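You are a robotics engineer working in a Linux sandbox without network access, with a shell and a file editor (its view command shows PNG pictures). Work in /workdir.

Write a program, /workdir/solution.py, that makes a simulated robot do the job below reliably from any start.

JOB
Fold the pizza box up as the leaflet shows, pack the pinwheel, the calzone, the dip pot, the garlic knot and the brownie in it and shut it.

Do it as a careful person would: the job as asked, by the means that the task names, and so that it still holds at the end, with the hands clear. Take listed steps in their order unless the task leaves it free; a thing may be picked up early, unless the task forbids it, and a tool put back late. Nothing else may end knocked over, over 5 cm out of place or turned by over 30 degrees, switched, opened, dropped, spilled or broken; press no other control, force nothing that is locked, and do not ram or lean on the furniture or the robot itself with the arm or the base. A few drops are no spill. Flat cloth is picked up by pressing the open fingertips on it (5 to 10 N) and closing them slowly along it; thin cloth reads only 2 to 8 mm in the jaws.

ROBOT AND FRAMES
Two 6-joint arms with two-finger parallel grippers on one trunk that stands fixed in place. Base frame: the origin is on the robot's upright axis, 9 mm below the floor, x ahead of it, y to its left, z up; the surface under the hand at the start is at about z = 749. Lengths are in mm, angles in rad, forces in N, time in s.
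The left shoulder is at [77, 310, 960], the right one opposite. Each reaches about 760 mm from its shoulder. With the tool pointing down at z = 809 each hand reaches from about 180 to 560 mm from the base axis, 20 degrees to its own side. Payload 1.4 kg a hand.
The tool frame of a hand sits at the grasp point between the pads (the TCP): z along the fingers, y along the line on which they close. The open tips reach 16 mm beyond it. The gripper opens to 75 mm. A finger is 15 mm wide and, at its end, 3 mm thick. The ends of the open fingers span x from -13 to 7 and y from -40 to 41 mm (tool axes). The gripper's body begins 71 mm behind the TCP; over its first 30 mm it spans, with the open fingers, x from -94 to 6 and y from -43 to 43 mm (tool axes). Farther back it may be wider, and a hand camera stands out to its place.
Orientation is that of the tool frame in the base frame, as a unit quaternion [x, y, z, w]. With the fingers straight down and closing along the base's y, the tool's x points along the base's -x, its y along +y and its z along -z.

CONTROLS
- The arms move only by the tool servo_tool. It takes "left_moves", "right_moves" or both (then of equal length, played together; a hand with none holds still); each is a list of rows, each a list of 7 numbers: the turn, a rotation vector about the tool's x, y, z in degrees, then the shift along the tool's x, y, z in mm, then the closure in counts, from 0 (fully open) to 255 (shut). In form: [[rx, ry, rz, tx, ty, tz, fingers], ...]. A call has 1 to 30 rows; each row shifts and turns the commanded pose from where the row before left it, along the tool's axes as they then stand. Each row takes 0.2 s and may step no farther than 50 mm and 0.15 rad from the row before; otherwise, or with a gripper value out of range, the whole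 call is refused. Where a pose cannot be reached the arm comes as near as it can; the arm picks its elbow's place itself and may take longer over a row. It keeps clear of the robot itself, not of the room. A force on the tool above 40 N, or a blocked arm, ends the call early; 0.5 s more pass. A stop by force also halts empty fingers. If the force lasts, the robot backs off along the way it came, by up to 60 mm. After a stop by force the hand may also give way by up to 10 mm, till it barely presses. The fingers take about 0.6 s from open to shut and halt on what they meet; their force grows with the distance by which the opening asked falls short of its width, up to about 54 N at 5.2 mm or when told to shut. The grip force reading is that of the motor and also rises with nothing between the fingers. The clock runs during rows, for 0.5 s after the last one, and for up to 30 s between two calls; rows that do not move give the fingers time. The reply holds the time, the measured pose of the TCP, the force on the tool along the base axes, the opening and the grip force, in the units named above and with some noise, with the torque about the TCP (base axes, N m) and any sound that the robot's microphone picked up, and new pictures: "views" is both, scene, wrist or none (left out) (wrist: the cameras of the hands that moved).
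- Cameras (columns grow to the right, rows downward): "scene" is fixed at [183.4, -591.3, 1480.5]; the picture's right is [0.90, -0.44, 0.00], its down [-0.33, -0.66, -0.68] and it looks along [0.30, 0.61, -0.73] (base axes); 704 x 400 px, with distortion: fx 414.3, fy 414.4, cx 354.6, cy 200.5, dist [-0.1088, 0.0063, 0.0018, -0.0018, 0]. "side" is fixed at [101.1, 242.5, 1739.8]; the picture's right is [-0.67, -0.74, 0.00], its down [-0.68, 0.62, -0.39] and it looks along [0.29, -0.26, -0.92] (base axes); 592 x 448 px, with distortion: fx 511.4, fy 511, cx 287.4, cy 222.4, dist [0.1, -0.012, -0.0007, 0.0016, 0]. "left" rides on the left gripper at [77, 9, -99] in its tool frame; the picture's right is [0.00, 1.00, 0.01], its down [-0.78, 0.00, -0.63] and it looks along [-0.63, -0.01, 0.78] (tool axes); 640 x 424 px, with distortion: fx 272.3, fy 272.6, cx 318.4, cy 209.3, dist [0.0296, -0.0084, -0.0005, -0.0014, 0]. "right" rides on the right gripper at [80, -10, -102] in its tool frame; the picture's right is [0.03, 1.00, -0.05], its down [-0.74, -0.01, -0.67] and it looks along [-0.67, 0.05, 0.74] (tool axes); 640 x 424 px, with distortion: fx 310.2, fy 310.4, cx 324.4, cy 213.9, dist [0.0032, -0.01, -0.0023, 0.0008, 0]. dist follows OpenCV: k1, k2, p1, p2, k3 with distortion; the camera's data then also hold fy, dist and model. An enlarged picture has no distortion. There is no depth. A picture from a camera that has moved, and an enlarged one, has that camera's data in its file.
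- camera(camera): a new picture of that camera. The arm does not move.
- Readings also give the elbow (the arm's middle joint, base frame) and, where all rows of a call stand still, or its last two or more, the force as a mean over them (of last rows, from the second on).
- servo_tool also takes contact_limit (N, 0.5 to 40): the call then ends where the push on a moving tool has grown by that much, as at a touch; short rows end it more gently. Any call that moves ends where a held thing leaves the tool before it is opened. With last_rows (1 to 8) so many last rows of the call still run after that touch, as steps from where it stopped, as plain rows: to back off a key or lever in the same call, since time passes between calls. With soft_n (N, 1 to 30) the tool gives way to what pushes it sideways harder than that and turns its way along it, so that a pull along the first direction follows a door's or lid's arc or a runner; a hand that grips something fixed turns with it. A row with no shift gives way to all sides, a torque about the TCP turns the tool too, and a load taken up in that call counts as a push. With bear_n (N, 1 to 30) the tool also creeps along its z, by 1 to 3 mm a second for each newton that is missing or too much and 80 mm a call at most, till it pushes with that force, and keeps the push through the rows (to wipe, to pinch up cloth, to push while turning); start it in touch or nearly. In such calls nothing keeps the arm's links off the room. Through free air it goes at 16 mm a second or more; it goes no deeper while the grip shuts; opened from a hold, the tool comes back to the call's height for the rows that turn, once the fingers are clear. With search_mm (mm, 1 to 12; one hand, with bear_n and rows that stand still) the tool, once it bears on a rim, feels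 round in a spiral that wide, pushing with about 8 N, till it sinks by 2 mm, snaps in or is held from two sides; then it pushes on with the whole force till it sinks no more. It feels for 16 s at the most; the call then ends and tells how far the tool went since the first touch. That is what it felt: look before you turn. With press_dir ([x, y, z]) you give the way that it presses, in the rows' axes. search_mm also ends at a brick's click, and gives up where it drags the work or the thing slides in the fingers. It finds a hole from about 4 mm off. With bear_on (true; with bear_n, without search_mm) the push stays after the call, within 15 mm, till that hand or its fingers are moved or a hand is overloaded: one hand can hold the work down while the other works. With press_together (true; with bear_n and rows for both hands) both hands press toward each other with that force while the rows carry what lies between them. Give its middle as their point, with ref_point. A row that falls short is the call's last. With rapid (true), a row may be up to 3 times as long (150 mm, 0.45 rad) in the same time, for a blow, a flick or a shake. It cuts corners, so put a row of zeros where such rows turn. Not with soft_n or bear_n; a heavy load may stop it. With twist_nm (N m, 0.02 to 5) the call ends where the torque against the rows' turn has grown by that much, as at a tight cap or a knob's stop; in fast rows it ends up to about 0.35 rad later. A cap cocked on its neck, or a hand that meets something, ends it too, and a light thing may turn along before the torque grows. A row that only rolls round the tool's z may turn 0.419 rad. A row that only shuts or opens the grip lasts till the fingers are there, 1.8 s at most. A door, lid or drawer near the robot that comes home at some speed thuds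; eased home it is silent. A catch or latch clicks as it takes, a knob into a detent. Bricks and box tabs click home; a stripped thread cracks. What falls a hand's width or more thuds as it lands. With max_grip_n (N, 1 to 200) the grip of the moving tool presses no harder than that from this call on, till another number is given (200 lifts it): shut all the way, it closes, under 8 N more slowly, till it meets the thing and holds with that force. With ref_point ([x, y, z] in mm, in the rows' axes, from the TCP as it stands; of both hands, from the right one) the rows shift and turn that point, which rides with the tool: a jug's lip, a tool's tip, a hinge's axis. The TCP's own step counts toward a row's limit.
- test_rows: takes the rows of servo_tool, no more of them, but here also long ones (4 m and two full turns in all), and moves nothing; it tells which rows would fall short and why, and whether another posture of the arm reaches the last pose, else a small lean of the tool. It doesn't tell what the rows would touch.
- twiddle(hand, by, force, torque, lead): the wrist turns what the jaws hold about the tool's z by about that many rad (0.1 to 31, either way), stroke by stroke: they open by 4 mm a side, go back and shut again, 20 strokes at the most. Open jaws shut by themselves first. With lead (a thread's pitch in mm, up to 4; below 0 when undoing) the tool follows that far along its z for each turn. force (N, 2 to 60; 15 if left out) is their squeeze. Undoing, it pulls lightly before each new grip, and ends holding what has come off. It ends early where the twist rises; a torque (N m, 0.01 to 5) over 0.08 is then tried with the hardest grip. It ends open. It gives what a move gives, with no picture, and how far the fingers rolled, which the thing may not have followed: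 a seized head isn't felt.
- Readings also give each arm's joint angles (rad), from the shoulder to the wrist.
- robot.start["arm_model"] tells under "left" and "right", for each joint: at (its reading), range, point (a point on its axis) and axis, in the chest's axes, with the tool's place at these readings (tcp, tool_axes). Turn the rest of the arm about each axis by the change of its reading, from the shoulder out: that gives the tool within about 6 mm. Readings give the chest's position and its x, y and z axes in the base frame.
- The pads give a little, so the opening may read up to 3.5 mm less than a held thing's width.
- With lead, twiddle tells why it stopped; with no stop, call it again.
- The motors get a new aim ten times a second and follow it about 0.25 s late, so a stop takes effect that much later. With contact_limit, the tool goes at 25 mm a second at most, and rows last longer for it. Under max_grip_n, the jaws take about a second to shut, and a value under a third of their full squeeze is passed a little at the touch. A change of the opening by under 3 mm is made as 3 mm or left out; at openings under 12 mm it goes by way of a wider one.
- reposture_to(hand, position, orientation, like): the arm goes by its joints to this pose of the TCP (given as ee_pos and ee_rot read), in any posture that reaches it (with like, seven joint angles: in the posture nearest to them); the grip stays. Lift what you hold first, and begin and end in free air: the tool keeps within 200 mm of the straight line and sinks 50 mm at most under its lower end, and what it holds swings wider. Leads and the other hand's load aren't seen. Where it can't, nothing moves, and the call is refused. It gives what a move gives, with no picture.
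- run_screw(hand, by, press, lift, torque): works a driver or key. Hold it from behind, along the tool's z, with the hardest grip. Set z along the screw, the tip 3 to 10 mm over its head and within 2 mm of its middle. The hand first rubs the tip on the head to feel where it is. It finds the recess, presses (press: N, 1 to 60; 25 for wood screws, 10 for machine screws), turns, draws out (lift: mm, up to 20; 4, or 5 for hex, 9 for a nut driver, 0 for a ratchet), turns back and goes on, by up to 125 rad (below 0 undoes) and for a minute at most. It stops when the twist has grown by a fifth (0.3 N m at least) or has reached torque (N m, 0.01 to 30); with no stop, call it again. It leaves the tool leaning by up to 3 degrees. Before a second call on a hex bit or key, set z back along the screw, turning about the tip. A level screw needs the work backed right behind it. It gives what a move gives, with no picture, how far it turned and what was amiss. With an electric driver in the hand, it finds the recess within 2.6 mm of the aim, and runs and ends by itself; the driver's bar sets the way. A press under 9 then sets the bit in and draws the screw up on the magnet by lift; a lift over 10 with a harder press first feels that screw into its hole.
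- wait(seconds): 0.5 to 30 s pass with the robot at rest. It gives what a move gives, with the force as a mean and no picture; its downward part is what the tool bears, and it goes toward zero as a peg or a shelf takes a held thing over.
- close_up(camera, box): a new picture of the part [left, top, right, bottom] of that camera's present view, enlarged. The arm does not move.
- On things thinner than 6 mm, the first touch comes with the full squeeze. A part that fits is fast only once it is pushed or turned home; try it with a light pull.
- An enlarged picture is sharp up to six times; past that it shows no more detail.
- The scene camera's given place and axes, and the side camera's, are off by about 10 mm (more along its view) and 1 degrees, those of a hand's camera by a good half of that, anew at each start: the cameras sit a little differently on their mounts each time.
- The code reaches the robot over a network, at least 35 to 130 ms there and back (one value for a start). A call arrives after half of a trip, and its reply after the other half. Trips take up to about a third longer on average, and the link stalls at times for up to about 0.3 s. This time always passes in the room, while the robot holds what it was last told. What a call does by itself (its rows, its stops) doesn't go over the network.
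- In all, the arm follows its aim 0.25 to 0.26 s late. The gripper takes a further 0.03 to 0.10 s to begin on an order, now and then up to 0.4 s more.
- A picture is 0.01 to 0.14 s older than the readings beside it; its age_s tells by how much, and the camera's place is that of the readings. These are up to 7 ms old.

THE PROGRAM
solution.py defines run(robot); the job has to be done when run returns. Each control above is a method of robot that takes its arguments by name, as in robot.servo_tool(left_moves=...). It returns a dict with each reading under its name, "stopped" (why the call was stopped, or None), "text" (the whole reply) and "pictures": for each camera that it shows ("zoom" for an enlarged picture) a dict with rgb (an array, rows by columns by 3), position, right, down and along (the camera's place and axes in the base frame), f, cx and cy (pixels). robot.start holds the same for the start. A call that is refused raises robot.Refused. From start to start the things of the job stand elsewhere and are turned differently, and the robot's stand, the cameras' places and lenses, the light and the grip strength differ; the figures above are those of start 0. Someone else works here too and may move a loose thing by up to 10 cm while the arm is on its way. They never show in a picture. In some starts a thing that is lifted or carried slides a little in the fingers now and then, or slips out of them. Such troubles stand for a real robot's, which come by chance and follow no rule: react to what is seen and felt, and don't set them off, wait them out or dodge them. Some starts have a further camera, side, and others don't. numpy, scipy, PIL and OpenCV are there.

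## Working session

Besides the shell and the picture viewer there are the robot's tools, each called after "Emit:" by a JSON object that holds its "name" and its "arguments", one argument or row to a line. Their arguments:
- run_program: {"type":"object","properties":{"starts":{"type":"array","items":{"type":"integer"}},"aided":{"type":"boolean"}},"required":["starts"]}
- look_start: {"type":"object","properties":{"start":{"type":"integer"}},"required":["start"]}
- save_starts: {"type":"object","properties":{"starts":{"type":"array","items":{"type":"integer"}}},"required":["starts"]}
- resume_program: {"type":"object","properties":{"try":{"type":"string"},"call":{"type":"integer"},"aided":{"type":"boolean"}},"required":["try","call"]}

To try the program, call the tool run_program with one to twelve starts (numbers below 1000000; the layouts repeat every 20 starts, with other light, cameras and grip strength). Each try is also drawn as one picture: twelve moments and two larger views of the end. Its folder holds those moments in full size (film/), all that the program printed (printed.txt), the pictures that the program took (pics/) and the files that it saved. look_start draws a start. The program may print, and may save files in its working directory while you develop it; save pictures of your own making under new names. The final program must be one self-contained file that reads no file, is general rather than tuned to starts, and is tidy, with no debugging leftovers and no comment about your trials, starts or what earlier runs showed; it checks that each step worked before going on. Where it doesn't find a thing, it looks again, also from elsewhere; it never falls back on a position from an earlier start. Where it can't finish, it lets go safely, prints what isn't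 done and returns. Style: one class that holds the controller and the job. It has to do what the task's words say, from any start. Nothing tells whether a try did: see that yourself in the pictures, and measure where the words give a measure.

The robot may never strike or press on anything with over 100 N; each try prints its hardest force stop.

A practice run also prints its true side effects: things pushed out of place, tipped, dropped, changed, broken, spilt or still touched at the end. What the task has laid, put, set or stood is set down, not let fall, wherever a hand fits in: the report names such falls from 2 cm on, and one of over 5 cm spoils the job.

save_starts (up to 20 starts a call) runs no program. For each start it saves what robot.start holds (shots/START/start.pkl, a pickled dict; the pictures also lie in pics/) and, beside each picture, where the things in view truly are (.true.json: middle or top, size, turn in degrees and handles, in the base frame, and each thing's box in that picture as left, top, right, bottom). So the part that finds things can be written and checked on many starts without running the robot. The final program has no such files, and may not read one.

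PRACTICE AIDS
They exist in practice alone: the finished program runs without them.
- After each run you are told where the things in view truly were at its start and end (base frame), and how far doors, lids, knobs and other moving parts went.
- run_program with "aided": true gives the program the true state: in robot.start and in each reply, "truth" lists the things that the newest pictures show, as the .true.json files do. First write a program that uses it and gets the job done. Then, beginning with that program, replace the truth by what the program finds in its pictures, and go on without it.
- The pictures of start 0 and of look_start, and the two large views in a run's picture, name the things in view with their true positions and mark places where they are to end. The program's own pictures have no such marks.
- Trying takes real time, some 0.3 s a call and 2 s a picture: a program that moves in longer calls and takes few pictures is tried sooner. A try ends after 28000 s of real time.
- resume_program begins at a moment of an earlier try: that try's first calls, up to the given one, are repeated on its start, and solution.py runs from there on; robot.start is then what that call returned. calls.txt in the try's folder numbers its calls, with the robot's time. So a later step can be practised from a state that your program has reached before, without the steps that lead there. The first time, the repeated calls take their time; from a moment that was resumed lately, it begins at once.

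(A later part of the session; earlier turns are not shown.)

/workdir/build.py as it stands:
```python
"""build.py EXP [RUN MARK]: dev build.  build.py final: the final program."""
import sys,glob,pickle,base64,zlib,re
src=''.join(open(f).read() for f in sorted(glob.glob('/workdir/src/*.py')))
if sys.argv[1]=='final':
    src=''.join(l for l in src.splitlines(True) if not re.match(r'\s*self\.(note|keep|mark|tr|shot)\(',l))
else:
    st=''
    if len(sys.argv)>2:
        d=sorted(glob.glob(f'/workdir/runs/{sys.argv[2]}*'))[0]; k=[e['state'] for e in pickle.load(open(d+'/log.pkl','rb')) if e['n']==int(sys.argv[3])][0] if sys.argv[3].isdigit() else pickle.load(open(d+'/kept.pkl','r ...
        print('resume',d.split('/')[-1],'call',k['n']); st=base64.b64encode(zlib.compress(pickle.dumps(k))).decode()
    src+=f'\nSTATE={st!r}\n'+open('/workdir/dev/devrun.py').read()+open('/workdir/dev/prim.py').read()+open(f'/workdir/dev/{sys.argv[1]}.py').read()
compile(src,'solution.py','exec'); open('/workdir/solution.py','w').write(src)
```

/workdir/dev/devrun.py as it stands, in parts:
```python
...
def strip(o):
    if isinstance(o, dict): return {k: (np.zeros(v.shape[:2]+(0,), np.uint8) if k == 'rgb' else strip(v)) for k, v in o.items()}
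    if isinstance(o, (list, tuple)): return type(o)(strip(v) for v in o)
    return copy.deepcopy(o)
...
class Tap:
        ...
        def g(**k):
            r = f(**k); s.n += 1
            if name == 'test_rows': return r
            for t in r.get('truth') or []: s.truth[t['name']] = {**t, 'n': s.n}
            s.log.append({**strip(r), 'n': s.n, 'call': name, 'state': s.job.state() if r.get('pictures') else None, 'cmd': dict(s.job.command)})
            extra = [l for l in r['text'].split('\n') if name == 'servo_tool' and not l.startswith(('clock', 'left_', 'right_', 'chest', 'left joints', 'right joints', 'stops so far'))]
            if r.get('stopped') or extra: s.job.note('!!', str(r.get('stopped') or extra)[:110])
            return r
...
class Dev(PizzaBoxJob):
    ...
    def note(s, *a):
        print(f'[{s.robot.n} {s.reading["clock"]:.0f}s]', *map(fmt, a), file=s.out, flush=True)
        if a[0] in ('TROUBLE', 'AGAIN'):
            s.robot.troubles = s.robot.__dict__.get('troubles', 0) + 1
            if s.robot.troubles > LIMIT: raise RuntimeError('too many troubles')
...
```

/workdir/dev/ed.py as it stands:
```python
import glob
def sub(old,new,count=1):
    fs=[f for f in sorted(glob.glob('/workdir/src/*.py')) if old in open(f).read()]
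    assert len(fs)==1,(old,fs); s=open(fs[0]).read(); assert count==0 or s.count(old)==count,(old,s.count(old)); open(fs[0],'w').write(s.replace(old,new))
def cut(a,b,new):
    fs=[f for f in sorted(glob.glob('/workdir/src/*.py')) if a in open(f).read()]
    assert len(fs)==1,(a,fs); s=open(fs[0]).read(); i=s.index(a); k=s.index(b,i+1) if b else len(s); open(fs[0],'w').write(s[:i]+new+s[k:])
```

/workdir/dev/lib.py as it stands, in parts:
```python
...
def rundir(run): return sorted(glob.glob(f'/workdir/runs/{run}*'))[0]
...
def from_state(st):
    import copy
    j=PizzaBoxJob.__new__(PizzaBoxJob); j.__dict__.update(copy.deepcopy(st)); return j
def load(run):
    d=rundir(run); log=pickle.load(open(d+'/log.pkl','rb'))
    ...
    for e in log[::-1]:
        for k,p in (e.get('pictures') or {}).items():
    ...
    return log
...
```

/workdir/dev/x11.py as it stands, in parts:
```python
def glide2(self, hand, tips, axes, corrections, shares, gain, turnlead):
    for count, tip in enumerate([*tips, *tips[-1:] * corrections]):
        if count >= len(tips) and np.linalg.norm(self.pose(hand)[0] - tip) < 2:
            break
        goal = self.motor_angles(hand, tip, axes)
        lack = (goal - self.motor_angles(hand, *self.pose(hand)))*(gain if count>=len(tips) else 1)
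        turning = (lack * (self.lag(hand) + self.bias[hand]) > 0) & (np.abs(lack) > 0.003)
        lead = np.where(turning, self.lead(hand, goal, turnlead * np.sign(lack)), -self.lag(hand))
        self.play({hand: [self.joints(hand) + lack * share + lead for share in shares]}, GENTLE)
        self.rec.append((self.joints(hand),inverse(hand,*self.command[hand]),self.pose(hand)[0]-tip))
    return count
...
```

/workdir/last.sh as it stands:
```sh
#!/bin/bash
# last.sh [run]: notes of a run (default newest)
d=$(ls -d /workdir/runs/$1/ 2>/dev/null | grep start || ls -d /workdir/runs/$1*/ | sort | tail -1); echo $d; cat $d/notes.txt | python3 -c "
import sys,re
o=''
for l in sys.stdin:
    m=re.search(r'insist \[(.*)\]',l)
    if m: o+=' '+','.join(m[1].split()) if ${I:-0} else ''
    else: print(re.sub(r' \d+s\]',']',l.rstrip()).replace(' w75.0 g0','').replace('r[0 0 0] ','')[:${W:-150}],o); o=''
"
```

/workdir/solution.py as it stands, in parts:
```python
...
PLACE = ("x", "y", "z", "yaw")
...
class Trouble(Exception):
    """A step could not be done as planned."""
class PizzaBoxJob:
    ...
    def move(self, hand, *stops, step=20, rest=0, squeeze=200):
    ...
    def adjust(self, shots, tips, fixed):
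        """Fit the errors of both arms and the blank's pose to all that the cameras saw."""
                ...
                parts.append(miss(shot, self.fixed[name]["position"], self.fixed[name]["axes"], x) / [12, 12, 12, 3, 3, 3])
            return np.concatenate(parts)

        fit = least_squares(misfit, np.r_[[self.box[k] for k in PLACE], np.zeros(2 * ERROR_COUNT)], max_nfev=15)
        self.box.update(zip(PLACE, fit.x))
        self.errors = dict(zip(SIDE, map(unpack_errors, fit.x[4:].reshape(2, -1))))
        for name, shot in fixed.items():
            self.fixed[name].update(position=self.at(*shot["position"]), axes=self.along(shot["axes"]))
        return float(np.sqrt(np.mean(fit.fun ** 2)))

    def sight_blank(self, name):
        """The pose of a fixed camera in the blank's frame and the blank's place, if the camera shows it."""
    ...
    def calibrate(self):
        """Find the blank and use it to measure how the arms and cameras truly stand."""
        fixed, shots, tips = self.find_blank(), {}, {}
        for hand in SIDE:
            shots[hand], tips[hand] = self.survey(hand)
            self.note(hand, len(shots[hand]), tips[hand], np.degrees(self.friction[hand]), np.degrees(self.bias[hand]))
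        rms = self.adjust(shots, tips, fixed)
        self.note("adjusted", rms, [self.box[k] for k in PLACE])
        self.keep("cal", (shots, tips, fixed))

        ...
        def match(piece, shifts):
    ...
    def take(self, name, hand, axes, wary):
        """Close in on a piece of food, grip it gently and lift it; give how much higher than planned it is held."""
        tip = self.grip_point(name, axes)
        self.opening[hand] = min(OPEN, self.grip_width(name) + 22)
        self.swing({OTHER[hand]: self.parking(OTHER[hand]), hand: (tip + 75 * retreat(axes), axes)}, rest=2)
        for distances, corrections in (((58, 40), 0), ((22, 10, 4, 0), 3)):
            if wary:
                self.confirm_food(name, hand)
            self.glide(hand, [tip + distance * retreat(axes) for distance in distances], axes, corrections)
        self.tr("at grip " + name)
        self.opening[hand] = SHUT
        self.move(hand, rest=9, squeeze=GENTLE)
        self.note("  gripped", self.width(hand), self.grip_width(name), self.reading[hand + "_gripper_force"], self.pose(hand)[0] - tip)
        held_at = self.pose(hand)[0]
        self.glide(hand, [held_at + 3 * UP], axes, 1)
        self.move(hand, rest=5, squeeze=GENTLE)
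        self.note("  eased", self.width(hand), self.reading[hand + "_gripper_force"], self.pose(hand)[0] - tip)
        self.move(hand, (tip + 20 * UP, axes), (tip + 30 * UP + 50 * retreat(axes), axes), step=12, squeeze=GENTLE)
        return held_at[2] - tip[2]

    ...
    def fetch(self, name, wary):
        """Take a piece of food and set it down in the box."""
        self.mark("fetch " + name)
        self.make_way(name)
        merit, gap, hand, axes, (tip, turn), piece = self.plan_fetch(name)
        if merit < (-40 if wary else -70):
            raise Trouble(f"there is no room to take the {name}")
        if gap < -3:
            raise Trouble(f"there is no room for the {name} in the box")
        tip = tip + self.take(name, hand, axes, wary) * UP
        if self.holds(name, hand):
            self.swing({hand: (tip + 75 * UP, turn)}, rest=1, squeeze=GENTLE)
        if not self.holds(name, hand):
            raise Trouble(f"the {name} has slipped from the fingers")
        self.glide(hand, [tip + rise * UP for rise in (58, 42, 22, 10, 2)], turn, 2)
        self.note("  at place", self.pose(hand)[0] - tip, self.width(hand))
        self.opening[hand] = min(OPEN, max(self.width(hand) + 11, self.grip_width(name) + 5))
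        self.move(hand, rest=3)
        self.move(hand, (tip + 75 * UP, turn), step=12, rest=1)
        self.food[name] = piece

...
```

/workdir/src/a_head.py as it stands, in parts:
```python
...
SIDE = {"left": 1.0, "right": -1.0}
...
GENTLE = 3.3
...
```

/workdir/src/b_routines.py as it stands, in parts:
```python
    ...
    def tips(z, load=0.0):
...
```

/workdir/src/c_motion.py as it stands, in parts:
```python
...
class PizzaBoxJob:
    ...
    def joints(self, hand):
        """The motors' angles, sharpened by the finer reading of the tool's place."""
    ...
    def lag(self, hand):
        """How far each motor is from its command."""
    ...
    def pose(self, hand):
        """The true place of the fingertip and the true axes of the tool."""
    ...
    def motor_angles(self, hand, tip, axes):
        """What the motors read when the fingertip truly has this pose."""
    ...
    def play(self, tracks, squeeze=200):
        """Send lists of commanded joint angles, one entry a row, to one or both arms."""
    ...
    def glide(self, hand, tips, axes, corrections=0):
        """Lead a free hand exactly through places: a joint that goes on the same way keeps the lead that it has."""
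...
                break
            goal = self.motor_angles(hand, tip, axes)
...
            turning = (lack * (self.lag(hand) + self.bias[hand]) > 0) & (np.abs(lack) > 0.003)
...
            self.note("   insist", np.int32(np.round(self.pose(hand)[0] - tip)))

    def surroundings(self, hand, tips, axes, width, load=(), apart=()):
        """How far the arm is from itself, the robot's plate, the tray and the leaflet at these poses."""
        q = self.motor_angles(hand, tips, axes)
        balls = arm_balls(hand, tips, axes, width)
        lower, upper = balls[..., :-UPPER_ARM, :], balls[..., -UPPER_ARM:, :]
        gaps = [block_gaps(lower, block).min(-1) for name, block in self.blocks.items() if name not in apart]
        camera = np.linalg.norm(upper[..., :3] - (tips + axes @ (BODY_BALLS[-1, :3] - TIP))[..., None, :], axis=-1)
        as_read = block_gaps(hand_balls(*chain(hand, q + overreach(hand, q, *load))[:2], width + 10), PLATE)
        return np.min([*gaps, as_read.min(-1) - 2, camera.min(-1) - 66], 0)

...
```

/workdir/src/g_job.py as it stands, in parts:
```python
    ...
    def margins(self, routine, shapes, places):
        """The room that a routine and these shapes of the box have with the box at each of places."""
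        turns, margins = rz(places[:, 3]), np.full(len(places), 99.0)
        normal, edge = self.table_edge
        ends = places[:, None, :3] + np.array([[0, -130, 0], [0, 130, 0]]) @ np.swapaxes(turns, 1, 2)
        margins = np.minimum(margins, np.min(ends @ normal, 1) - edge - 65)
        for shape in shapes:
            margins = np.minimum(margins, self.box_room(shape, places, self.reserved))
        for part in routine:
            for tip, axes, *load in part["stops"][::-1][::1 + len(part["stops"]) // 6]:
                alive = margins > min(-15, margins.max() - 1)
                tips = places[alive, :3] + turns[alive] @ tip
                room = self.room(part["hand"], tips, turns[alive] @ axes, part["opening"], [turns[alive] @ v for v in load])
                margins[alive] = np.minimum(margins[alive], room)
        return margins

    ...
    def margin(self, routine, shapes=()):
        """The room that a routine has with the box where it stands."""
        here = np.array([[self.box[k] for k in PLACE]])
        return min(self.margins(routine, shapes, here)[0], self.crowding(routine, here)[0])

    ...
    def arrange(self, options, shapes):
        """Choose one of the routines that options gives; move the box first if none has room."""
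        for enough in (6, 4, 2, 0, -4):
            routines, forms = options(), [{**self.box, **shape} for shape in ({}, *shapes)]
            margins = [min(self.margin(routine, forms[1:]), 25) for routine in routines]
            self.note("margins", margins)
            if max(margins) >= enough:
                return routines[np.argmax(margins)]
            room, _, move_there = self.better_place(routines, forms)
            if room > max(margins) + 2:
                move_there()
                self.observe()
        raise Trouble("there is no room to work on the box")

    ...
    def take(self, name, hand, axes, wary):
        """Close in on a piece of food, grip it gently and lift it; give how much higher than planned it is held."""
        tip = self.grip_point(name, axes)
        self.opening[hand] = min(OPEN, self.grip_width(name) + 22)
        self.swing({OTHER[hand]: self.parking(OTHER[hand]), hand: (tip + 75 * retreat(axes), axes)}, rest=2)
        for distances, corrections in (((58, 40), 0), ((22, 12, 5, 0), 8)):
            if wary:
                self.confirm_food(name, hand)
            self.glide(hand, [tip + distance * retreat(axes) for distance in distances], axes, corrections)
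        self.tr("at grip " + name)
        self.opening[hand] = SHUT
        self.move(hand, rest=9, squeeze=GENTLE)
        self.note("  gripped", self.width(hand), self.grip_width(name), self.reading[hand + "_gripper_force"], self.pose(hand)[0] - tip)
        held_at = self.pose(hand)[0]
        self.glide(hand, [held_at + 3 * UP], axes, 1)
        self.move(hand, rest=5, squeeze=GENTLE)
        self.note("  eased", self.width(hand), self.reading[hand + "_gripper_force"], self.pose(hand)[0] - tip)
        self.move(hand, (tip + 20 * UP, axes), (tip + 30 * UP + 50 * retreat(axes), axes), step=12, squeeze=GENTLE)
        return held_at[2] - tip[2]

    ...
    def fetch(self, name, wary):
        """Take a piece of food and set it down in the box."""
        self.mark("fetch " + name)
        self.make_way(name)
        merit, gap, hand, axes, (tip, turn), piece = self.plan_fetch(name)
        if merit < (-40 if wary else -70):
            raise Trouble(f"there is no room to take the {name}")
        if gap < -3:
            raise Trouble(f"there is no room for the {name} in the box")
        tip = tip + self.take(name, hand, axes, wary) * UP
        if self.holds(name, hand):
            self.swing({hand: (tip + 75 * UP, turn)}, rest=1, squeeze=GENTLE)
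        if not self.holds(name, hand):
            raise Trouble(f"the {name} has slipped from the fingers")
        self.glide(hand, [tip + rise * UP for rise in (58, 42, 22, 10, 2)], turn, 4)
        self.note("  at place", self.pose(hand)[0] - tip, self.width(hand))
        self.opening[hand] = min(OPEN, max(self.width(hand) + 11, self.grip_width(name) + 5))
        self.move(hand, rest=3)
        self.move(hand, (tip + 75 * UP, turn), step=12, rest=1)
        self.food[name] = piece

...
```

```bash
cd /workdir && cat > /tmp/e.py <<'E'
exec(open('/workdir/dev/ed.py').read())
cut('        for count, tip in enumerate([*tips, *tips[-1:] * corrections]):','    def surroundings(','''        for late, tip in enumerate([*tips, *tips[-1:] * corrections], -len(tips)):
            if late >= 0 and np.linalg.norm(self.pose(hand)[0] - tip) < 2 + 0.3 * late:
                break
            goal = self.motor_angles(hand, tip, axes)
            lack = (goal - self.motor_angles(hand, *self.pose(hand))) * (1 if late < 0 else 0.8)
            turning = (lack * (self.lag(hand) + self.bias[hand]) > 0) & (np.abs(lack) > 0.003)
            lead = np.where(turning, self.lead(hand, goal, 0.55 * np.sign(lack)), -self.lag(hand))
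            self.play({hand: [self.joints(hand) + lack * share + lead for share in (0.3, 0.65, 1, 1)]}, GENTLE)
            self.note("   insist", np.int32(np.round(self.pose(hand)[0] - tip)))

''')
sub('((22, 10, 4, 0), 3)','((22, 12, 5, 0), 8)')
sub('(58, 42, 22, 10, 2)], turn, 2)','(58, 42, 22, 10, 2)], turn, 4)')
E
python3 /tmp/e.py; W=150 ./last.sh 073_start59 | awk '/MARK cal/{p=1} /MARK far side/{p=0} p' | grep -v "fits\|confirm" | head -90; grep -c "40 N\|force" runs/073_*/notes.txt | paste -s
```

```text
[99] MARK cal 
[99] first far side 0.00 0 
[99] margins [-34.6, -5.80] 
[99] move [ 325.3 -164.1  748.5    6.7] by [-23.3  -5.6   0.   -5. ] 20.2 [33.2 57.8] 
[106] L [51 191 5] e[-4 1 1] w0.0 g32 | X=330 Y=-159 YAW=6 
[108] R [51 -52 5] e[-4 -2 1] r[0 1 0] w0.0 g39 | 
[138] seen [ 0.4 -0.3 -0. ] | X=324 Y=-162 
[138] margins [-34.6, 0.21] 
[138] move [ 319.5 -167.9  748.5    5.6] by [-15.7  -3.5   0.   -4.6] 20.0 [33.  57.6] 
[145] L [54 193 5] e[-1 3 1] w0.0 g39 | 
[147] R [52 -49 5] e[-3 1 1] r[0 1 0] w0.0 g38 | 
[173] seen [ 0.2 -0.6 -0. ] | X=321 Y=-165 YAW=4 
[173] margins [-34.6, 3.49] 
[180] L [-8 88 7] e[-8 0 0] r[0 1 0] w74.8 g0 | 
[182] R [117 -83 4] e[-2 -3 0] r[0 0 -1] | 
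[184] R [116 -83 2] e[-1 -3 0] w74.5 g0 | 
[186] R w64.7 g18 | 
[188] !! stopped in row 5 (left hand): the force on the tool passed its limit at 40 N (the readings are from after the 
[188] TROUBLE stopped in row 5 (left hand): the force on the tool passed its limit at 40 N (the readings are from after the stop); the commanded pose  
[206] seen [ 0.1 -0.2  0.1] | 
[206] AGAIN far side 2.50 10.0 
[206] margins [-34.6, 4.16] 
[206] move [ 316.3 -170.7  748.5    4.6] by [-12.9  -6.6   0.   -3.6] 20.6 [33.9 57.1] 
[213] L [53 192 5] e[-2 2 1] w0.0 g31 | fs=2 
[215] R [52 -52 5] e[-3 -2 1] r[0 1 0] w0.0 g38 | 
[245] seen [ 0.2 -0.4  0. ] | X=318 Y=-170 
[245] margins [-34.6, 7.44] 
[254] L [-5 90 7] e[-5 2 0] r[0 1 0] w74.8 g0 | 
[256] R [117 -82 4] e[-3 -2 1] r[0 1 0] | 
[258] R [115 -82 2] e[-2 -2 -1] | 
[260] R w65.0 g19 | 
[262] !! stopped in row 6 (left hand): the force on the tool passed its limit at 40 N (the readings are from after the 
[262] TROUBLE stopped in row 6 (left hand): the force on the tool passed its limit at 40 N (the readings are from after the stop); the commanded pose  
[280] seen [-0.1 -0.2  0. ] | fs=3 YAW=2 
[280] AGAIN far side 3.50 20.0 
[280] margins [-34.6, 9.30] 
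[287] L [-8 89 7] e[-8 1 0] r[0 1 -1] w74.8 g0 | 
[289] R [116 -82 4] e[-3 -2 1] r[0 1 0] | 
[291] R [116 -82 2] e[-1 -2 0] | 
[293] R w66.9 g19 | 
[295] !! stopped in row 4 (left hand): the force on the tool passed its limit at 40 N (the readings are from after the 
[295] TROUBLE stopped in row 4 (left hand): the force on the tool passed its limit at 40 N (the readings are from after the stop); the commanded pose  
[313] seen [ 0.3 -0.4 -0.1] | 
[313] AGAIN far side 5.00 30.0 
[313] margins [-34.6, 9.79] 
[320] L [-9 87 7] e[-9 -1 0] r[0 1 -1] w74.8 g0 | 
[322] R [116 -79 5] e[-4 1 1] r[0 1 0] | 
[324] R [114 -77 2] e[-2 3 -1] w74.5 g0 | 
[326] R w66.4 g18 | 
[328] R [104 -78 12] e[-5 2 -6] r[1 1 0] w42.0 g0 | X=316 
[330] R [112 -80 25] e[3 0 1] r[0 -1 0] w43.1 g0 | 
[332] R [130 -76 74] e[11 4 1] r[0 -3 0] | 
[334] R [116 -79 4] e[-4 1 1] r[0 1 0] w74.8 g0 | 
[336] R [115 -78 2] e[-2 2 -1] | 
[338] R w63.8 g18 | 
[340] R [93 -77 13] e[-10 3 -14] r[1 4 0] w27.2 g0 | fs=6 X=313 YAW=0 
[342] R [102 -82 30] e[-1 -2 -2] w28.3 g0 | 
[344] R [131 -76 74] e[12 4 0] r[0 -3 0] w74.8 g0 | 
[346] L [3 83 97] e[3 -5 3] r[-1 -1 0] | 
[354] seen [ 0.4 -0.6  0. ] | 
[354] AGAIN far side 6.50 40.0 
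[354] margins [-34.6, 15.2] 
[361] L [-8 88 7] e[-8 0 0] r[0 1 -1] w74.8 g0 | 
[363] R [116 -83 4] e[-4 -3 1] w74.8 g0 | 
[365] R [116 -82 2] e[-1 -2 0] r[0 0 -1] w74.8 g0 | 
[367] R w47.9 g18 | fs=9 Y=-168 
[369] R [111 -81 27] e[8 -1 1] r[1 -1 -1] w34.7 g17 | fs=54 X=310 
[371] R [101 -83 31] e[-2 -3 -2] w27.7 g0 | fs=25 
[373] R [130 -76 72] e[11 4 -1] r[0 -3 0] | 
[375] L [3 82 97] e[3 -6 3] r[-1 -1 -1] | 
[383] seen [ 0.4 -0.2 -0. ] | 
[383] first far side 27.5 147 
[383] margins [-34.3, 22.6] 
[390] L [-10 68 3] e[-10 0 -4] r[0 1 -1] w74.8 g0 | 
[392] R [102 -53 12] e[4 -3 -3] r[0 -1 0] | fs=27 
[414] R [37 -49 36] e[4 2 4] r[0 -2 -1] | fs=124 YAW=-2 
[436] R [28 -50 26] e[0 0 0] r[1 -1 1] | fs=144 ffe=-23 fbe=-23 
[438] R [84 -48 98] e[3 2 -1] r[0 -1 0] | fs=85 ffe=-9 fbe=-9 
[440] L [2 64 96] e[2 -4 2] r[-1 -1 -1] | 
[448] seen [-0.5 -0.1 -0.1] | 
runs/073_start40/notes.txt:0	runs/073_start41/notes.txt:0	runs/073_start42/notes.txt:0	runs/073_start43/notes.txt:0	runs/073_start44/notes.txt:0	runs/073_start46/notes.txt:0	runs/073_start50/notes.txt:0	runs/073_start51/notes.txt:0	runs/073_start52/notes.txt:4	runs/073_start53/notes.txt:0	runs/073_start57/notes.txt:2	runs/073_start59/notes.txt:6
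```

```bash
cd /workdir && cat > dev/fo.py <<'E'
exec(open('/workdir/dev/lib.py').read())
log=pickle.load(open(rundir(sys.argv[1])+'/log.pkl','rb')); j=None
for e in log:
    if e['state']: j=from_state(e['state'])
    if int(sys.argv[2])<=e['n']<=int(sys.argv[3]) and 'left_ee_pos' in e:
        j.reading=e; print(e['n'],*[(np.int32(e[h+'_contact_force']).tolist(),np.int32(np.degrees(j.joints(h))).tolist(),np.round(e[h+'_ee_pos']).tolist(),e[h+'_gripper_width']) for h in SIDE])
E
python3 dev/fo.py 073_start59 178 190; python3 dev/fo.py 073_start59 320 330; grep -h -B3 "!! stopped" runs/073_start5[27]/notes.txt | cut -c1-110; cat > /tmp/a.py <<'E'
import glob,re
for d in sorted(glob.glob('/workdir/runs/07[03]*')):
    t=open(d+'/notes.txt').read(); t=t[t.index('MARK cal'):t.index('first far back ear')]
    o=[]
    for l in t.split('\n'):
        m=re.search(r'(first|AGAIN) (\w)\w+ side ([\d.]+) ([\d.]+)',l)
        if m: o.append('%s%s%.0f'%('|' if float(m[4])>100 else ' ',m[2],float(m[3])))
        m=re.search(r'\] (\w) w([\d.]+) g(1\d|2\d) ',l)
        if m: o.append('(%s%.0f)'%(m[1],float(m[2])))
        if '!!' in l: o.append('!')
    print(d[-2:],''.join(o))
E
python3 /tmp/a.py
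```

```text
180 ([-1, 2, 23], [-52, 35, 114, -2, 20, 27], [296.0, -78.0, 772.0], 74.8) ([-7, -2, 0], [15, 36, 90, 55, 0, -75], [447.0, -235.0, 834.0], 75.0)
182 ([-1, 0, 22], [-52, 35, 114, -2, 20, 27], [296.0, -78.0, 772.0], 74.8) ([2, 0, 6], [15, 43, 95, 43, 0, -75], [442.0, -236.0, 765.0], 75.0)
184 ([-1, 2, 22], [-52, 35, 114, -2, 20, 27], [296.0, -78.0, 772.0], 74.8) ([7, 0, 15], [15, 41, 99, 39, 0, -75], [437.0, -235.0, 761.0], 74.5)
186 ([-2, 1, 22], [-52, 35, 114, -2, 20, 27], [296.0, -78.0, 772.0], 74.8) ([5, 0, 17], [15, 41, 99, 39, 0, -75], [437.0, -235.0, 762.0], 64.7)
188 ([0, 0, 5], [-52, 35, 113, -2, 20, 27], [301.0, -82.0, 779.0], 74.8) ([-4, -1, 2], [17, 30, 119, 16, 3, -73], [437.0, -236.0, 776.0], 51.2)
190 ([0, 1, 4], [-52, 34, 113, -3, 20, 27], [301.0, -82.0, 780.0], 74.8) ([-4, -1, 0], [17, 29, 119, 16, 2, -74], [433.0, -237.0, 776.0], 43.1)
320 ([-2, 1, 22], [-53, 36, 113, -1, 21, 28], [294.0, -82.0, 772.0], 74.8) ([-7, -1, 0], [14, 35, 92, 54, 0, -74], [439.0, -241.0, 833.0], 75.0)
322 ([-2, 1, 23], [-53, 36, 113, -1, 21, 29], [294.0, -82.0, 772.0], 74.8) ([0, 1, 5], [14, 42, 98, 42, 0, -75], [434.0, -243.0, 766.0], 75.0)
324 ([-1, 0, 23], [-53, 36, 113, -1, 21, 29], [294.0, -82.0, 772.0], 74.8) ([5, 0, 17], [15, 40, 102, 37, 0, -74], [429.0, -240.0, 761.0], 74.5)
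326 ([-2, 1, 23], [-53, 36, 113, -1, 21, 29], [294.0, -82.0, 772.0], 74.8) ([5, 0, 16], [15, 40, 102, 38, 0, -74], [429.0, -240.0, 761.0], 66.4)
328 ([-2, 1, 22], [-53, 36, 113, -1, 21, 29], [294.0, -82.0, 772.0], 74.8) ([6, 0, 11], [18, 23, 135, -3, 5, -71], [410.0, -240.0, 772.0], 42.0)
330 ([-2, 2, 25], [-53, 36, 113, -1, 21, 29], [294.0, -82.0, 772.0], 74.8) ([0, 0, -4], [18, 21, 134, -3, 7, -72], [425.0, -242.0, 790.0], 43.1)
[122 177s] L [115 83 3] e[-5 3 0] r[0 1 0] w74.9 g0 |
[124 179s] L [114 82 1] e[-3 2 -2] r[0 0 0] w74.9 g0 |
[126 185s] L w65.7 g16 |
[128 185s] !! stopped in row 10 (right hand): the force on the tool passed its limit at 40 N (the readings are
--
[333 416s] L [-126 77 2] e[-10 -3 0] r[-1 2 0] w74.5 g0 |
[335 423s] L w54.7 g17 |
[337 425s] L [-110 77 22] e[-7 -3 -5] r[-1 1 1] w46.7 g16 | ns=56 X=380
[339 425s] !! stopped in row 4 (left hand): the held thing left the tool; the commanded pose is now the measur
--
[811 918s] R [-26 -196 24] e[-6 -3 1] r[-1 2 0] w74.9 g0 |
[813 920s] L [-97 32 54] e[0 2 -2] r[0 0 0] w2.3 g57 | ns=84 TILT=6
[815 923s] R [-21 -170 36] e[-1 -10 -11] r[-3 0 -1] w74.9 g0 | front=3 wt=1 X=373 Y=115
[817 923s] !! stopped in row 5 (left hand): the force on the tool passed its limit at 40 N (the readings are f
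--
[149 213s] R [116 -82 4] e[-3 -2 1] r[0 1 0] w74.9 g0 |
[151 215s] R [117 -82 3] e[0 -2 1] r[0 0 0] w74.9 g0 |
[153 221s] R w66.8 g19 | fs=5
[155 221s] !! stopped in row 6 (left hand): the force on the tool passed its limit at 40 N (the readings are f
--
[196 271s] R [115 -79 3] e[-1 1 0] r[0 0 0] w74.9 g0 |
[198 275s] R w46.5 g17 | fs=17
[200 278s] R [113 -78 31] e[9 2 5] r[1 -1 0] w30.7 g10 | fs=69 YAW=7
[202 278s] !! stopped in row 6 (right hand): the held thing left the tool; the commanded pose is now the measu
21  f0(R68)(R66)|f28 n0(R58)(R60) n0(R61)(R56)|n24
25  f0(R69)(R67)|f32 n0(R61)(R56)|n26
27  n0(R61)(R56)|n25 f0(R64)(R62)|f24
28  f0(R67)(R65)|f32(R58)(R55)|n26
29  f0(R66)(R65)|f25 n0(R63)(R58)|n26
31  f0(R68)(R66)|f30(R62)(R58)|n27
34  f0(L64)(L60)|f27 n0(L62)(L60)|n27
35  f0(R63)(R64)|f24 n0(L59)(L57)!|n24
36  f0(L64)(L61)|f26 n0(L63)(L59)|n27
37  f0(R67)! f3(R65)! f4(R65)(R48)!|f31 n0(R58)(R57)|n21
38  n0(R58)(R56)|n26|n82(R67)(R67)|f32
39  f0 f0(R67)(R63)! f12(R48)!|f33(R58)(R57)|n20
40  n0(R62)(R60)|n28 f0(R67)(R63)|f26
41  f0(R67)(R64)|f28(R60)(R60)|n25
42  f0(L68)(L64)|f26(L60)(L57)|n26
43  f0(L63)(L62)|f26 n0(R58)(R57) n0(R56)(R55)|n22
44  f0(R66)(R66)|f30(R60)(R59)|n27
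46  f0(R68)(R52)|f28 n0(R61)(R53)|n25
50  n0(R58)(R57) n6(R60)(R52)|n30 f0(R68)(R48)!|f32
51  f0(R66)(R65)|f27(R63)(R60)|n28
52  f0(L70)(L66)!|f23!|f24 n0(L56)(L55)!|n24
53  n0!!! n1!!! n2(R61)(R56)|n24 f0(R66)(R48)|f26
57  f0(R67)(R57) f3(R67)! f5(R52)(R46)!|f34(R62)(R59)|n22
59  f0(R65)! f2(R65)! f4(R67)! f5(R66)(R64) f6(R48)|f28 n1(R58)(R58) n6(R59) n10(R59)|n26
```

```bash
cd /workdir && rm -rf old/src_073 && cp -r src old/src_073 && cat > /tmp/e.py <<'E'
exec(open('/workdir/dev/ed.py').read())
import re,textwrap
s=open('/workdir/src/b_routines.py').read()
parts=re.split(r'\n\n\n(?=def )',s)
names='pinch_side fold_side fold_ear raise_front roll_front raise_lid fold_lid_edge shut_lid'.split()
keep=[];move=[]
for p in parts:
    m=re.match(r'def (\w+)\((.*)\):',p)
    if m and m[1] in names:
        args=[a for a in m[2].split(', ') if a!='box']
        body=re.sub(r'(?<![\w ])box\[|(?<=[ ])box\[','self.box[',p[m.end():]).replace('**box,','**self.box,')
        move.append(textwrap.indent(f'def {m[1]}({", ".join(["self",*args])}):'+body,'    '))
    else: keep.append(p)
open('/workdir/src/b_routines.py','w').write('\n\n\n'.join(keep))
open('/workdir/src/f_work.py','w').write('\n    # ------------------------------------------------------------------ the routines that fold and shut the box\n\n'+'\n\n'.join(move)+'\n')
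g=open('/workdir/src/g_job.py').read()
for n in names:
    g=re.sub(r'(?<![\w.])'+n+r'\(([^()]*)\)',lambda m:'self.'+n+'('+', '.join(a for a in m[1].split(', ') if a!='self.box')+')',g)
open('/workdir/src/g_job.py','w').write(g)
sub('''        rms = self.adjust(shots, tips, fixed)
        self.note("adjusted", rms, [self.box[k] for k in PLACE])
''','''        again = self.sight_blank("scene")
        if again and np.max(np.abs(np.subtract(again["place"], fixed["scene"]["place"]) * [1, 1, 0, 4])) > 8:
            raise Trouble("the blank has been moved")
        self.adjust(shots, tips, fixed)
''')
sub('''        return float(np.sqrt(np.mean(fit.fun ** 2)))
''','''        self.note("adjusted", float(np.sqrt(np.mean(fit.fun ** 2))), [self.box[k] for k in PLACE])
''')
E
python3 /tmp/e.py; grep -h "has been moved" runs/0[67]*/notes.txt | sed 's/.*TROUBLE//' | sort | uniq -c; python3 build.py final; python3 -m pyflakes solution.py; python3 -m black --version; wc -l solution.py; for n in 120 110 100; do awk -v n=$n 'length>n' solution.py | wc -l; done; grep -n '.\{121,\}' src/*.py | grep -v "self.note(" | sed 's/src\///; s/\.py//' | cut -c1-3,4- | awk -F: '{print $1":"$2}' | paste -s -d' '
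```

```text
      1  the brownie has been moved
      2  the calzone has been moved
      2  the garlic knot has been moved
      1  the pinwheel has been moved
2061 solution.py
52
139
277
a_head:92 a_head:105 a_head:335 a_head:399 a_head:411 a_head:469 b_routines:76 c_motion:88 c_motion:113 c_motion:194 c_motion:246 d_calib:133 d_calib:151 d_calib:210 e_vision:110 f_track:56 f_track:61 f_track:99 f_track:102 f_track:105 f_track:120 f_tray:6 f_tray:8 f_tray:52 f_tray:74 f_work:16 f_work:38 f_work:53 f_work:80 f_work:101 f_work:113 f_work:148 f_work:156 f_work:166 f_work:174 f_work:178 f_work:181 g_job:16 g_job:26 g_job:36 g_job:51 g_job:53 g_job:61 g_job:66 g_job:70 g_job:176 g_job:213 g_job:232 g_job:303 g_job:319 g_job:381 g_job:416
python3.13: No module named pyflakes
python3.13: No module named black
```

```bash
cd /workdir && cat > dev/wrap.py <<'E'
"""Break lines over 120 columns inside brackets."""
import glob,re,sys
W=120
def scan(line,stack):
    out=[];q=False;stack=list(stack)
    for i,c in enumerate(line):
        if c=='"': q=not q
        elif not q and c=='#': break
        elif not q and c in '([{': stack.append(i+1)
        elif not q and c in ')]}' and stack: stack.pop()
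        out.append((list(stack),q))
    return out,stack
for f in sorted(glob.glob('/workdir/src/*.py')):
    L=open(f).read().split('\n'); stack=[]; k=0; doc=False
    while k<len(L):
        l=L[k]
        if l.count('"""')==1: doc=not doc
        if doc or '"""' in l:
            if len(l)>W: print('MANUAL',l)
            k+=1; continue
        st,end=scan(l,stack)
        if len(l)>W and not re.match(r'\s*self\.(note|keep|mark|tr)\(',l):
            c=[]
            for i,(s,q) in enumerate(st[:W+1]):
                if l[i]==' ' and s and not q and l[:i].strip() and s[-1]+len(l)-i-1<=W:
                    kind=0 if re.match(r' (for|if|and|or) ',l[i:]) else 1 if l[i-1]==',' and not re.search(r'for [\w, ()*]*$',l[:i]) else 2 if re.match(r' [+\-|&] ',l[i:]) else 3 if re.match(r' [*@/] ',l[i:]) else None
                    if kind is not None: c.append((len(s),kind,-i,s[-1]))
            if c:
                _,_,i,col=min(c); L[k:k+1]=[l[:-i],' '*col+l[-i+1:]]; print(L[k]);print(L[k+1]); 
                if end: print(L[k+2])
                continue
            print('MANUAL',l)
        stack=end; k+=1
    if len(sys.argv)>1: open(f,'w').write('\n'.join(L))
E
python3 dev/wrap.py go
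```

```text
CLOSED = {"back wall": 90, "lid": 92, "far wing": 89, "near wing": 89, "flap": 87, "far back ear": 89,
          "near back ear": 89}
    "calzone": np.r_[ring(37, 2, -10, 190), ring(36, 8, -10, 190), ring(29, 16, -8, 188), ring(14, 23) + [0, 12, 0]]
        - [0, 15, 0],
    "dip pot": np.r_[ring(22, 0), ring(26, 19), ring(26, 21.5)],
        return piece[:3] + piece[4] * np.array([np.concatenate([ring(r, 21.5, count=24) for r in row])
                                                for row in radii])
    return turns, np.stack([np.broadcast_to(shift, (len(turns), 3)) for _, shift in frames], 1) + CARD / 2 * turns[...,
                                                                                                                   2]
    passes = [x + (eye[0] - x) * np.maximum(level - z, 0) / np.maximum(eye[2] - z, 1)
              for level in (top, top - 2 * PLATE[2][2])]
                beyond = [k for k, shape in enumerate(shapes) if k != owner
                          and cv2.pointPolygonTest(shape, beside, False) >= 0]
    return [act(hand, OPEN,
                *(stop((x, y, 8), facing(180 - 35 * SIDE[hand], -30)) for x in (-20, 50) for y in (-45, 45)))]
                poses[hand] = [(tip + away * (np.linalg.norm(spots - tip, axis=1).min() < 6), axes)
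                               for tip, axes in poses[hand]]
                hand=hand, position=(tip - axes @ TIP).tolist(),
                                                   orientation=Rotation.from_matrix(axes).as_quat().tolist(),
                like=[float(angle) for angle in self.reading[hand + "_joint angles"]])
        balls, shapes = arm_balls(hand, tips, axes, width), [panel_frames({**self.box, **guess})
                                                             for guess in [{}, *self.guesses]]
MANUAL             self.play({OTHER[order[0]]: self.track(OTHER[order[0]], self.free_way(OTHER[order[0]], self.parking(OTHER[order[0]])), 44, 0)})
            _, labels, stats, _ = cv2.connectedComponentsWithStats(np.uint8(window < 0.55 * black
                                                                            + 0.45 * view["white"]))
            pixels, inside = project({**view, "position": lens, "axes": aim},
                                     self.along(EDGE_POINTS.T).T + self.at(0, 0, 0))
                parts.append(miss(shot, self.fixed[name]["position"], self.fixed[name]["axes"], x)
                             / [12, 12, 12, 3, 3, 3])
        other = self.fit_place(views, True, self.fit_place(views, False, self.box, 42 if shown > 0.3 * due else 105, 7),
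                               6, 1.5)
                weights = length * np.where(beyond < 0, facing_eye | cut & (brinks[..., 2] > box["z"] + 9),
                                            0.6 * bent * facing_eye * (side < 0))
                shown += np.sum(np.minimum(np.einsum("hspk,hpk->hsp", found[..., :4], pattern) / 2, 1)
                                * weights[:, None], -1)
                    box = self.fit_folds(sharp, not child and name != "lid", box,
                                         {name: np.arange(-50, 75 if name == "front wall" else 103, 2.0)})
                    box = self.fit_folds(sharp, True, box,
                                         {name: box[name] + swing + kink, child: box[child] - 1.4 * kink})
            box = self.fit_place(sharp + [view for view in views if view["name"] in self.fixed], True, box, 1.5 * size,
                                 size / 2)
        changed = [name for name in PANELS if abs(box[name] - self.box[name]) > 12
                   or any(name in guess for guess in self.guesses)]
        logs = np.log(cv2.GaussianBlur(np.float32(view["rgb"] / self.white[view["name"]]), (0, 0), 0.6)
                      + np.float32(0.08))
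        cues = {name: (np.exp(-np.sum(((colour - np.float32(usual)) / np.float32(spread)) ** 2, -1) / 2),
                       colour @ np.float32(way))
                for name, (usual, spread, way) in COLOURS.items()}
                within, without = pick(stark, project(view, food_borders(name, piece, view["position"])[:, None]
                                                      + shifts[:, None])[0])
                options[name].append(((score * amount + 0.12) / (amount + 0.3) + 0.05, piece
                                      if score * amount > 0.25 else last))
            return stop((79.3 * out, y, z), ry(-roll * out) @ outward(hand),
                        (1.5, (-33.5 if roll > 0 else -37.5) * jaw, 16),
                        -load * (UP + 0.15 * out * ACROSS), moment * axis)
            point = 50.8 * spoke - roll @ UP * np.interp(angle, [20, 30, 90],
                                                         [15, 20, 13]) if angle < 90 else 38 * spoke
        hold, axes = (FRONT_GRIP, leaning(0)) if locked(box) else (np.array([98 * out, -60 * end, 29]),
                                                                   outward(OTHER[hand], -33))
                act("right", OPEN, *(under(90 * arc(a), 1.5 * arc(a + 90)) for a in (30, 45, 60, 75, 88, 96)), step=10,
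                    rest=8),
                act("right", OPEN, *(under(90 * arc(a)) for a in (75, 60, 45)), under((0, -150, 70)), step=18),
            return stop(point, leaning(np.interp(angle, [50, 70, 90], [38, 30, 10])), (1.5, -20, 16),
                        push * arc(angle + 90))
                        *(stop((0, y, z), leaning(0), force=-3 * UP)
                          for y, z in ((-84, 40), (-86, 30), (-89, 22), (-92, 15))),
                        step=8, firm=8)]
            return stop(turn @ (point - back * fingers) + shift, turn @ axes,
                        torque=moment * turn @ [*PANELS[name][2], 0])
                act("left", SHUT, *map(jaws, flatten),
                    *(jaws(a, 0, min(0.15, (a[0] - now[0]) / 130)) for a in fold), rest=20),
                act("left", SHUT, *map(jaws, np.linspace(bent, end, 6))),
            return tip(on_lid(90, 90 - gap, 192.9) + 27 * arc(gap - fold) + outside * arc(90 + gap - fold), 40, push,
                       -1)
            (16.5, 70, 2), (15.5, 78, 3.5), (14.5, 88, 4.5), (15.5, 99, 5), (16.5, 108, 5), (17.5, 114, 5),
                                                                               (17.5, 116, 5),
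            (15, 116, 5), (12, 116, 5), (8.5, 114, 4.5))]
        return [act("right", 35, tip((0, -135, 110), 20, jaw=1), tip((0, -120, 40), 35, jaw=1),
                    tip((0, -105, 40), 35, jaw=1)),
                act("left", SHUT, *(behind if wall + lid < 75 else behind[2:]), *rise, step=18),
                act("right", 35, tip((0, -150, 60), 35, jaw=1), tip((0, -150, 165), 40, jaw=1), on_flap(26, flap, 15),
                    step=15),
                act("right", 35, on_flap(26, flap), on_flap(17, flap), step=6),
                room = self.room(part["hand"], tips, turns[alive] @ axes, part["opening"],
                                 [turns[alive] @ v for v in load])
                balls[part["hand"]] = arm_balls(part["hand"], places[:, :3] + turns @ tip, turns @ axes,
                                                part["opening"])
        gaps = [block_gaps(balls, block) for block in self.blocks.values()] + [ball_gaps(balls, arm) - 8
                                                                               for arm in arms]
        shifts = np.r_[0 * here, self.random.normal(0, [50, 140, 0, 14], (3000, 4)),
                       self.random.normal(0, [15, 30, 0, 4], (500, 4))]
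            carrying = np.array([self.margins(grip, [], here + shifts).clip(max=self.margins(grip, [], here))
                                 for grip in grips])
            there = np.minimum(there[:, few],
                               [self.crowding(routine, here + shifts[few]) for routine in routines]).max(0)
                shifts = np.r_[shifts,
                               np.repeat(shifts, 60, 0) + self.random.normal(0, [10, 20, 0, 3], (60 * len(shifts), 4))]
MANUAL         return there[order[0]], effort[best], partial(self.carry, place, *handles[grip]) if handles else partial(self.slide, place, 55 * grip)
            self.perform([act("right", 34, *[stop(foot + 2 * ALONG, leaning(0))] * 4, firm=20),
                          act("right", SHUT, rest=4)])
                self.begin(self.arrange(lambda: [way for name in WINGS for way in self.lid_edge_folds(name, 150)],
                                        raised))
        gaps += [ball_gaps(balls, food_balls(other, piece)).min(-1) for other, piece in self.food.items()
                 if other != name]
MANUAL         """For a piece of food: the grip's merit, the room in the box, the hand, its axes, its last pose, the piece there."""
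MANUAL             if np.linalg.norm(spot - piece[:3]) > (15 if other == name else 22) and (other == name or np.linalg.norm(spot - place) < 80):
            waiting = [name for name in FOOD if name in self.food and not self.packed(name)
                       and tried.count(name) < TRIES]
                self.begin(self.arrange(lambda: [self.shut_lid()],
                                        [{"back wall": 90, "lid": angle} for angle in (0, 45)]))
```

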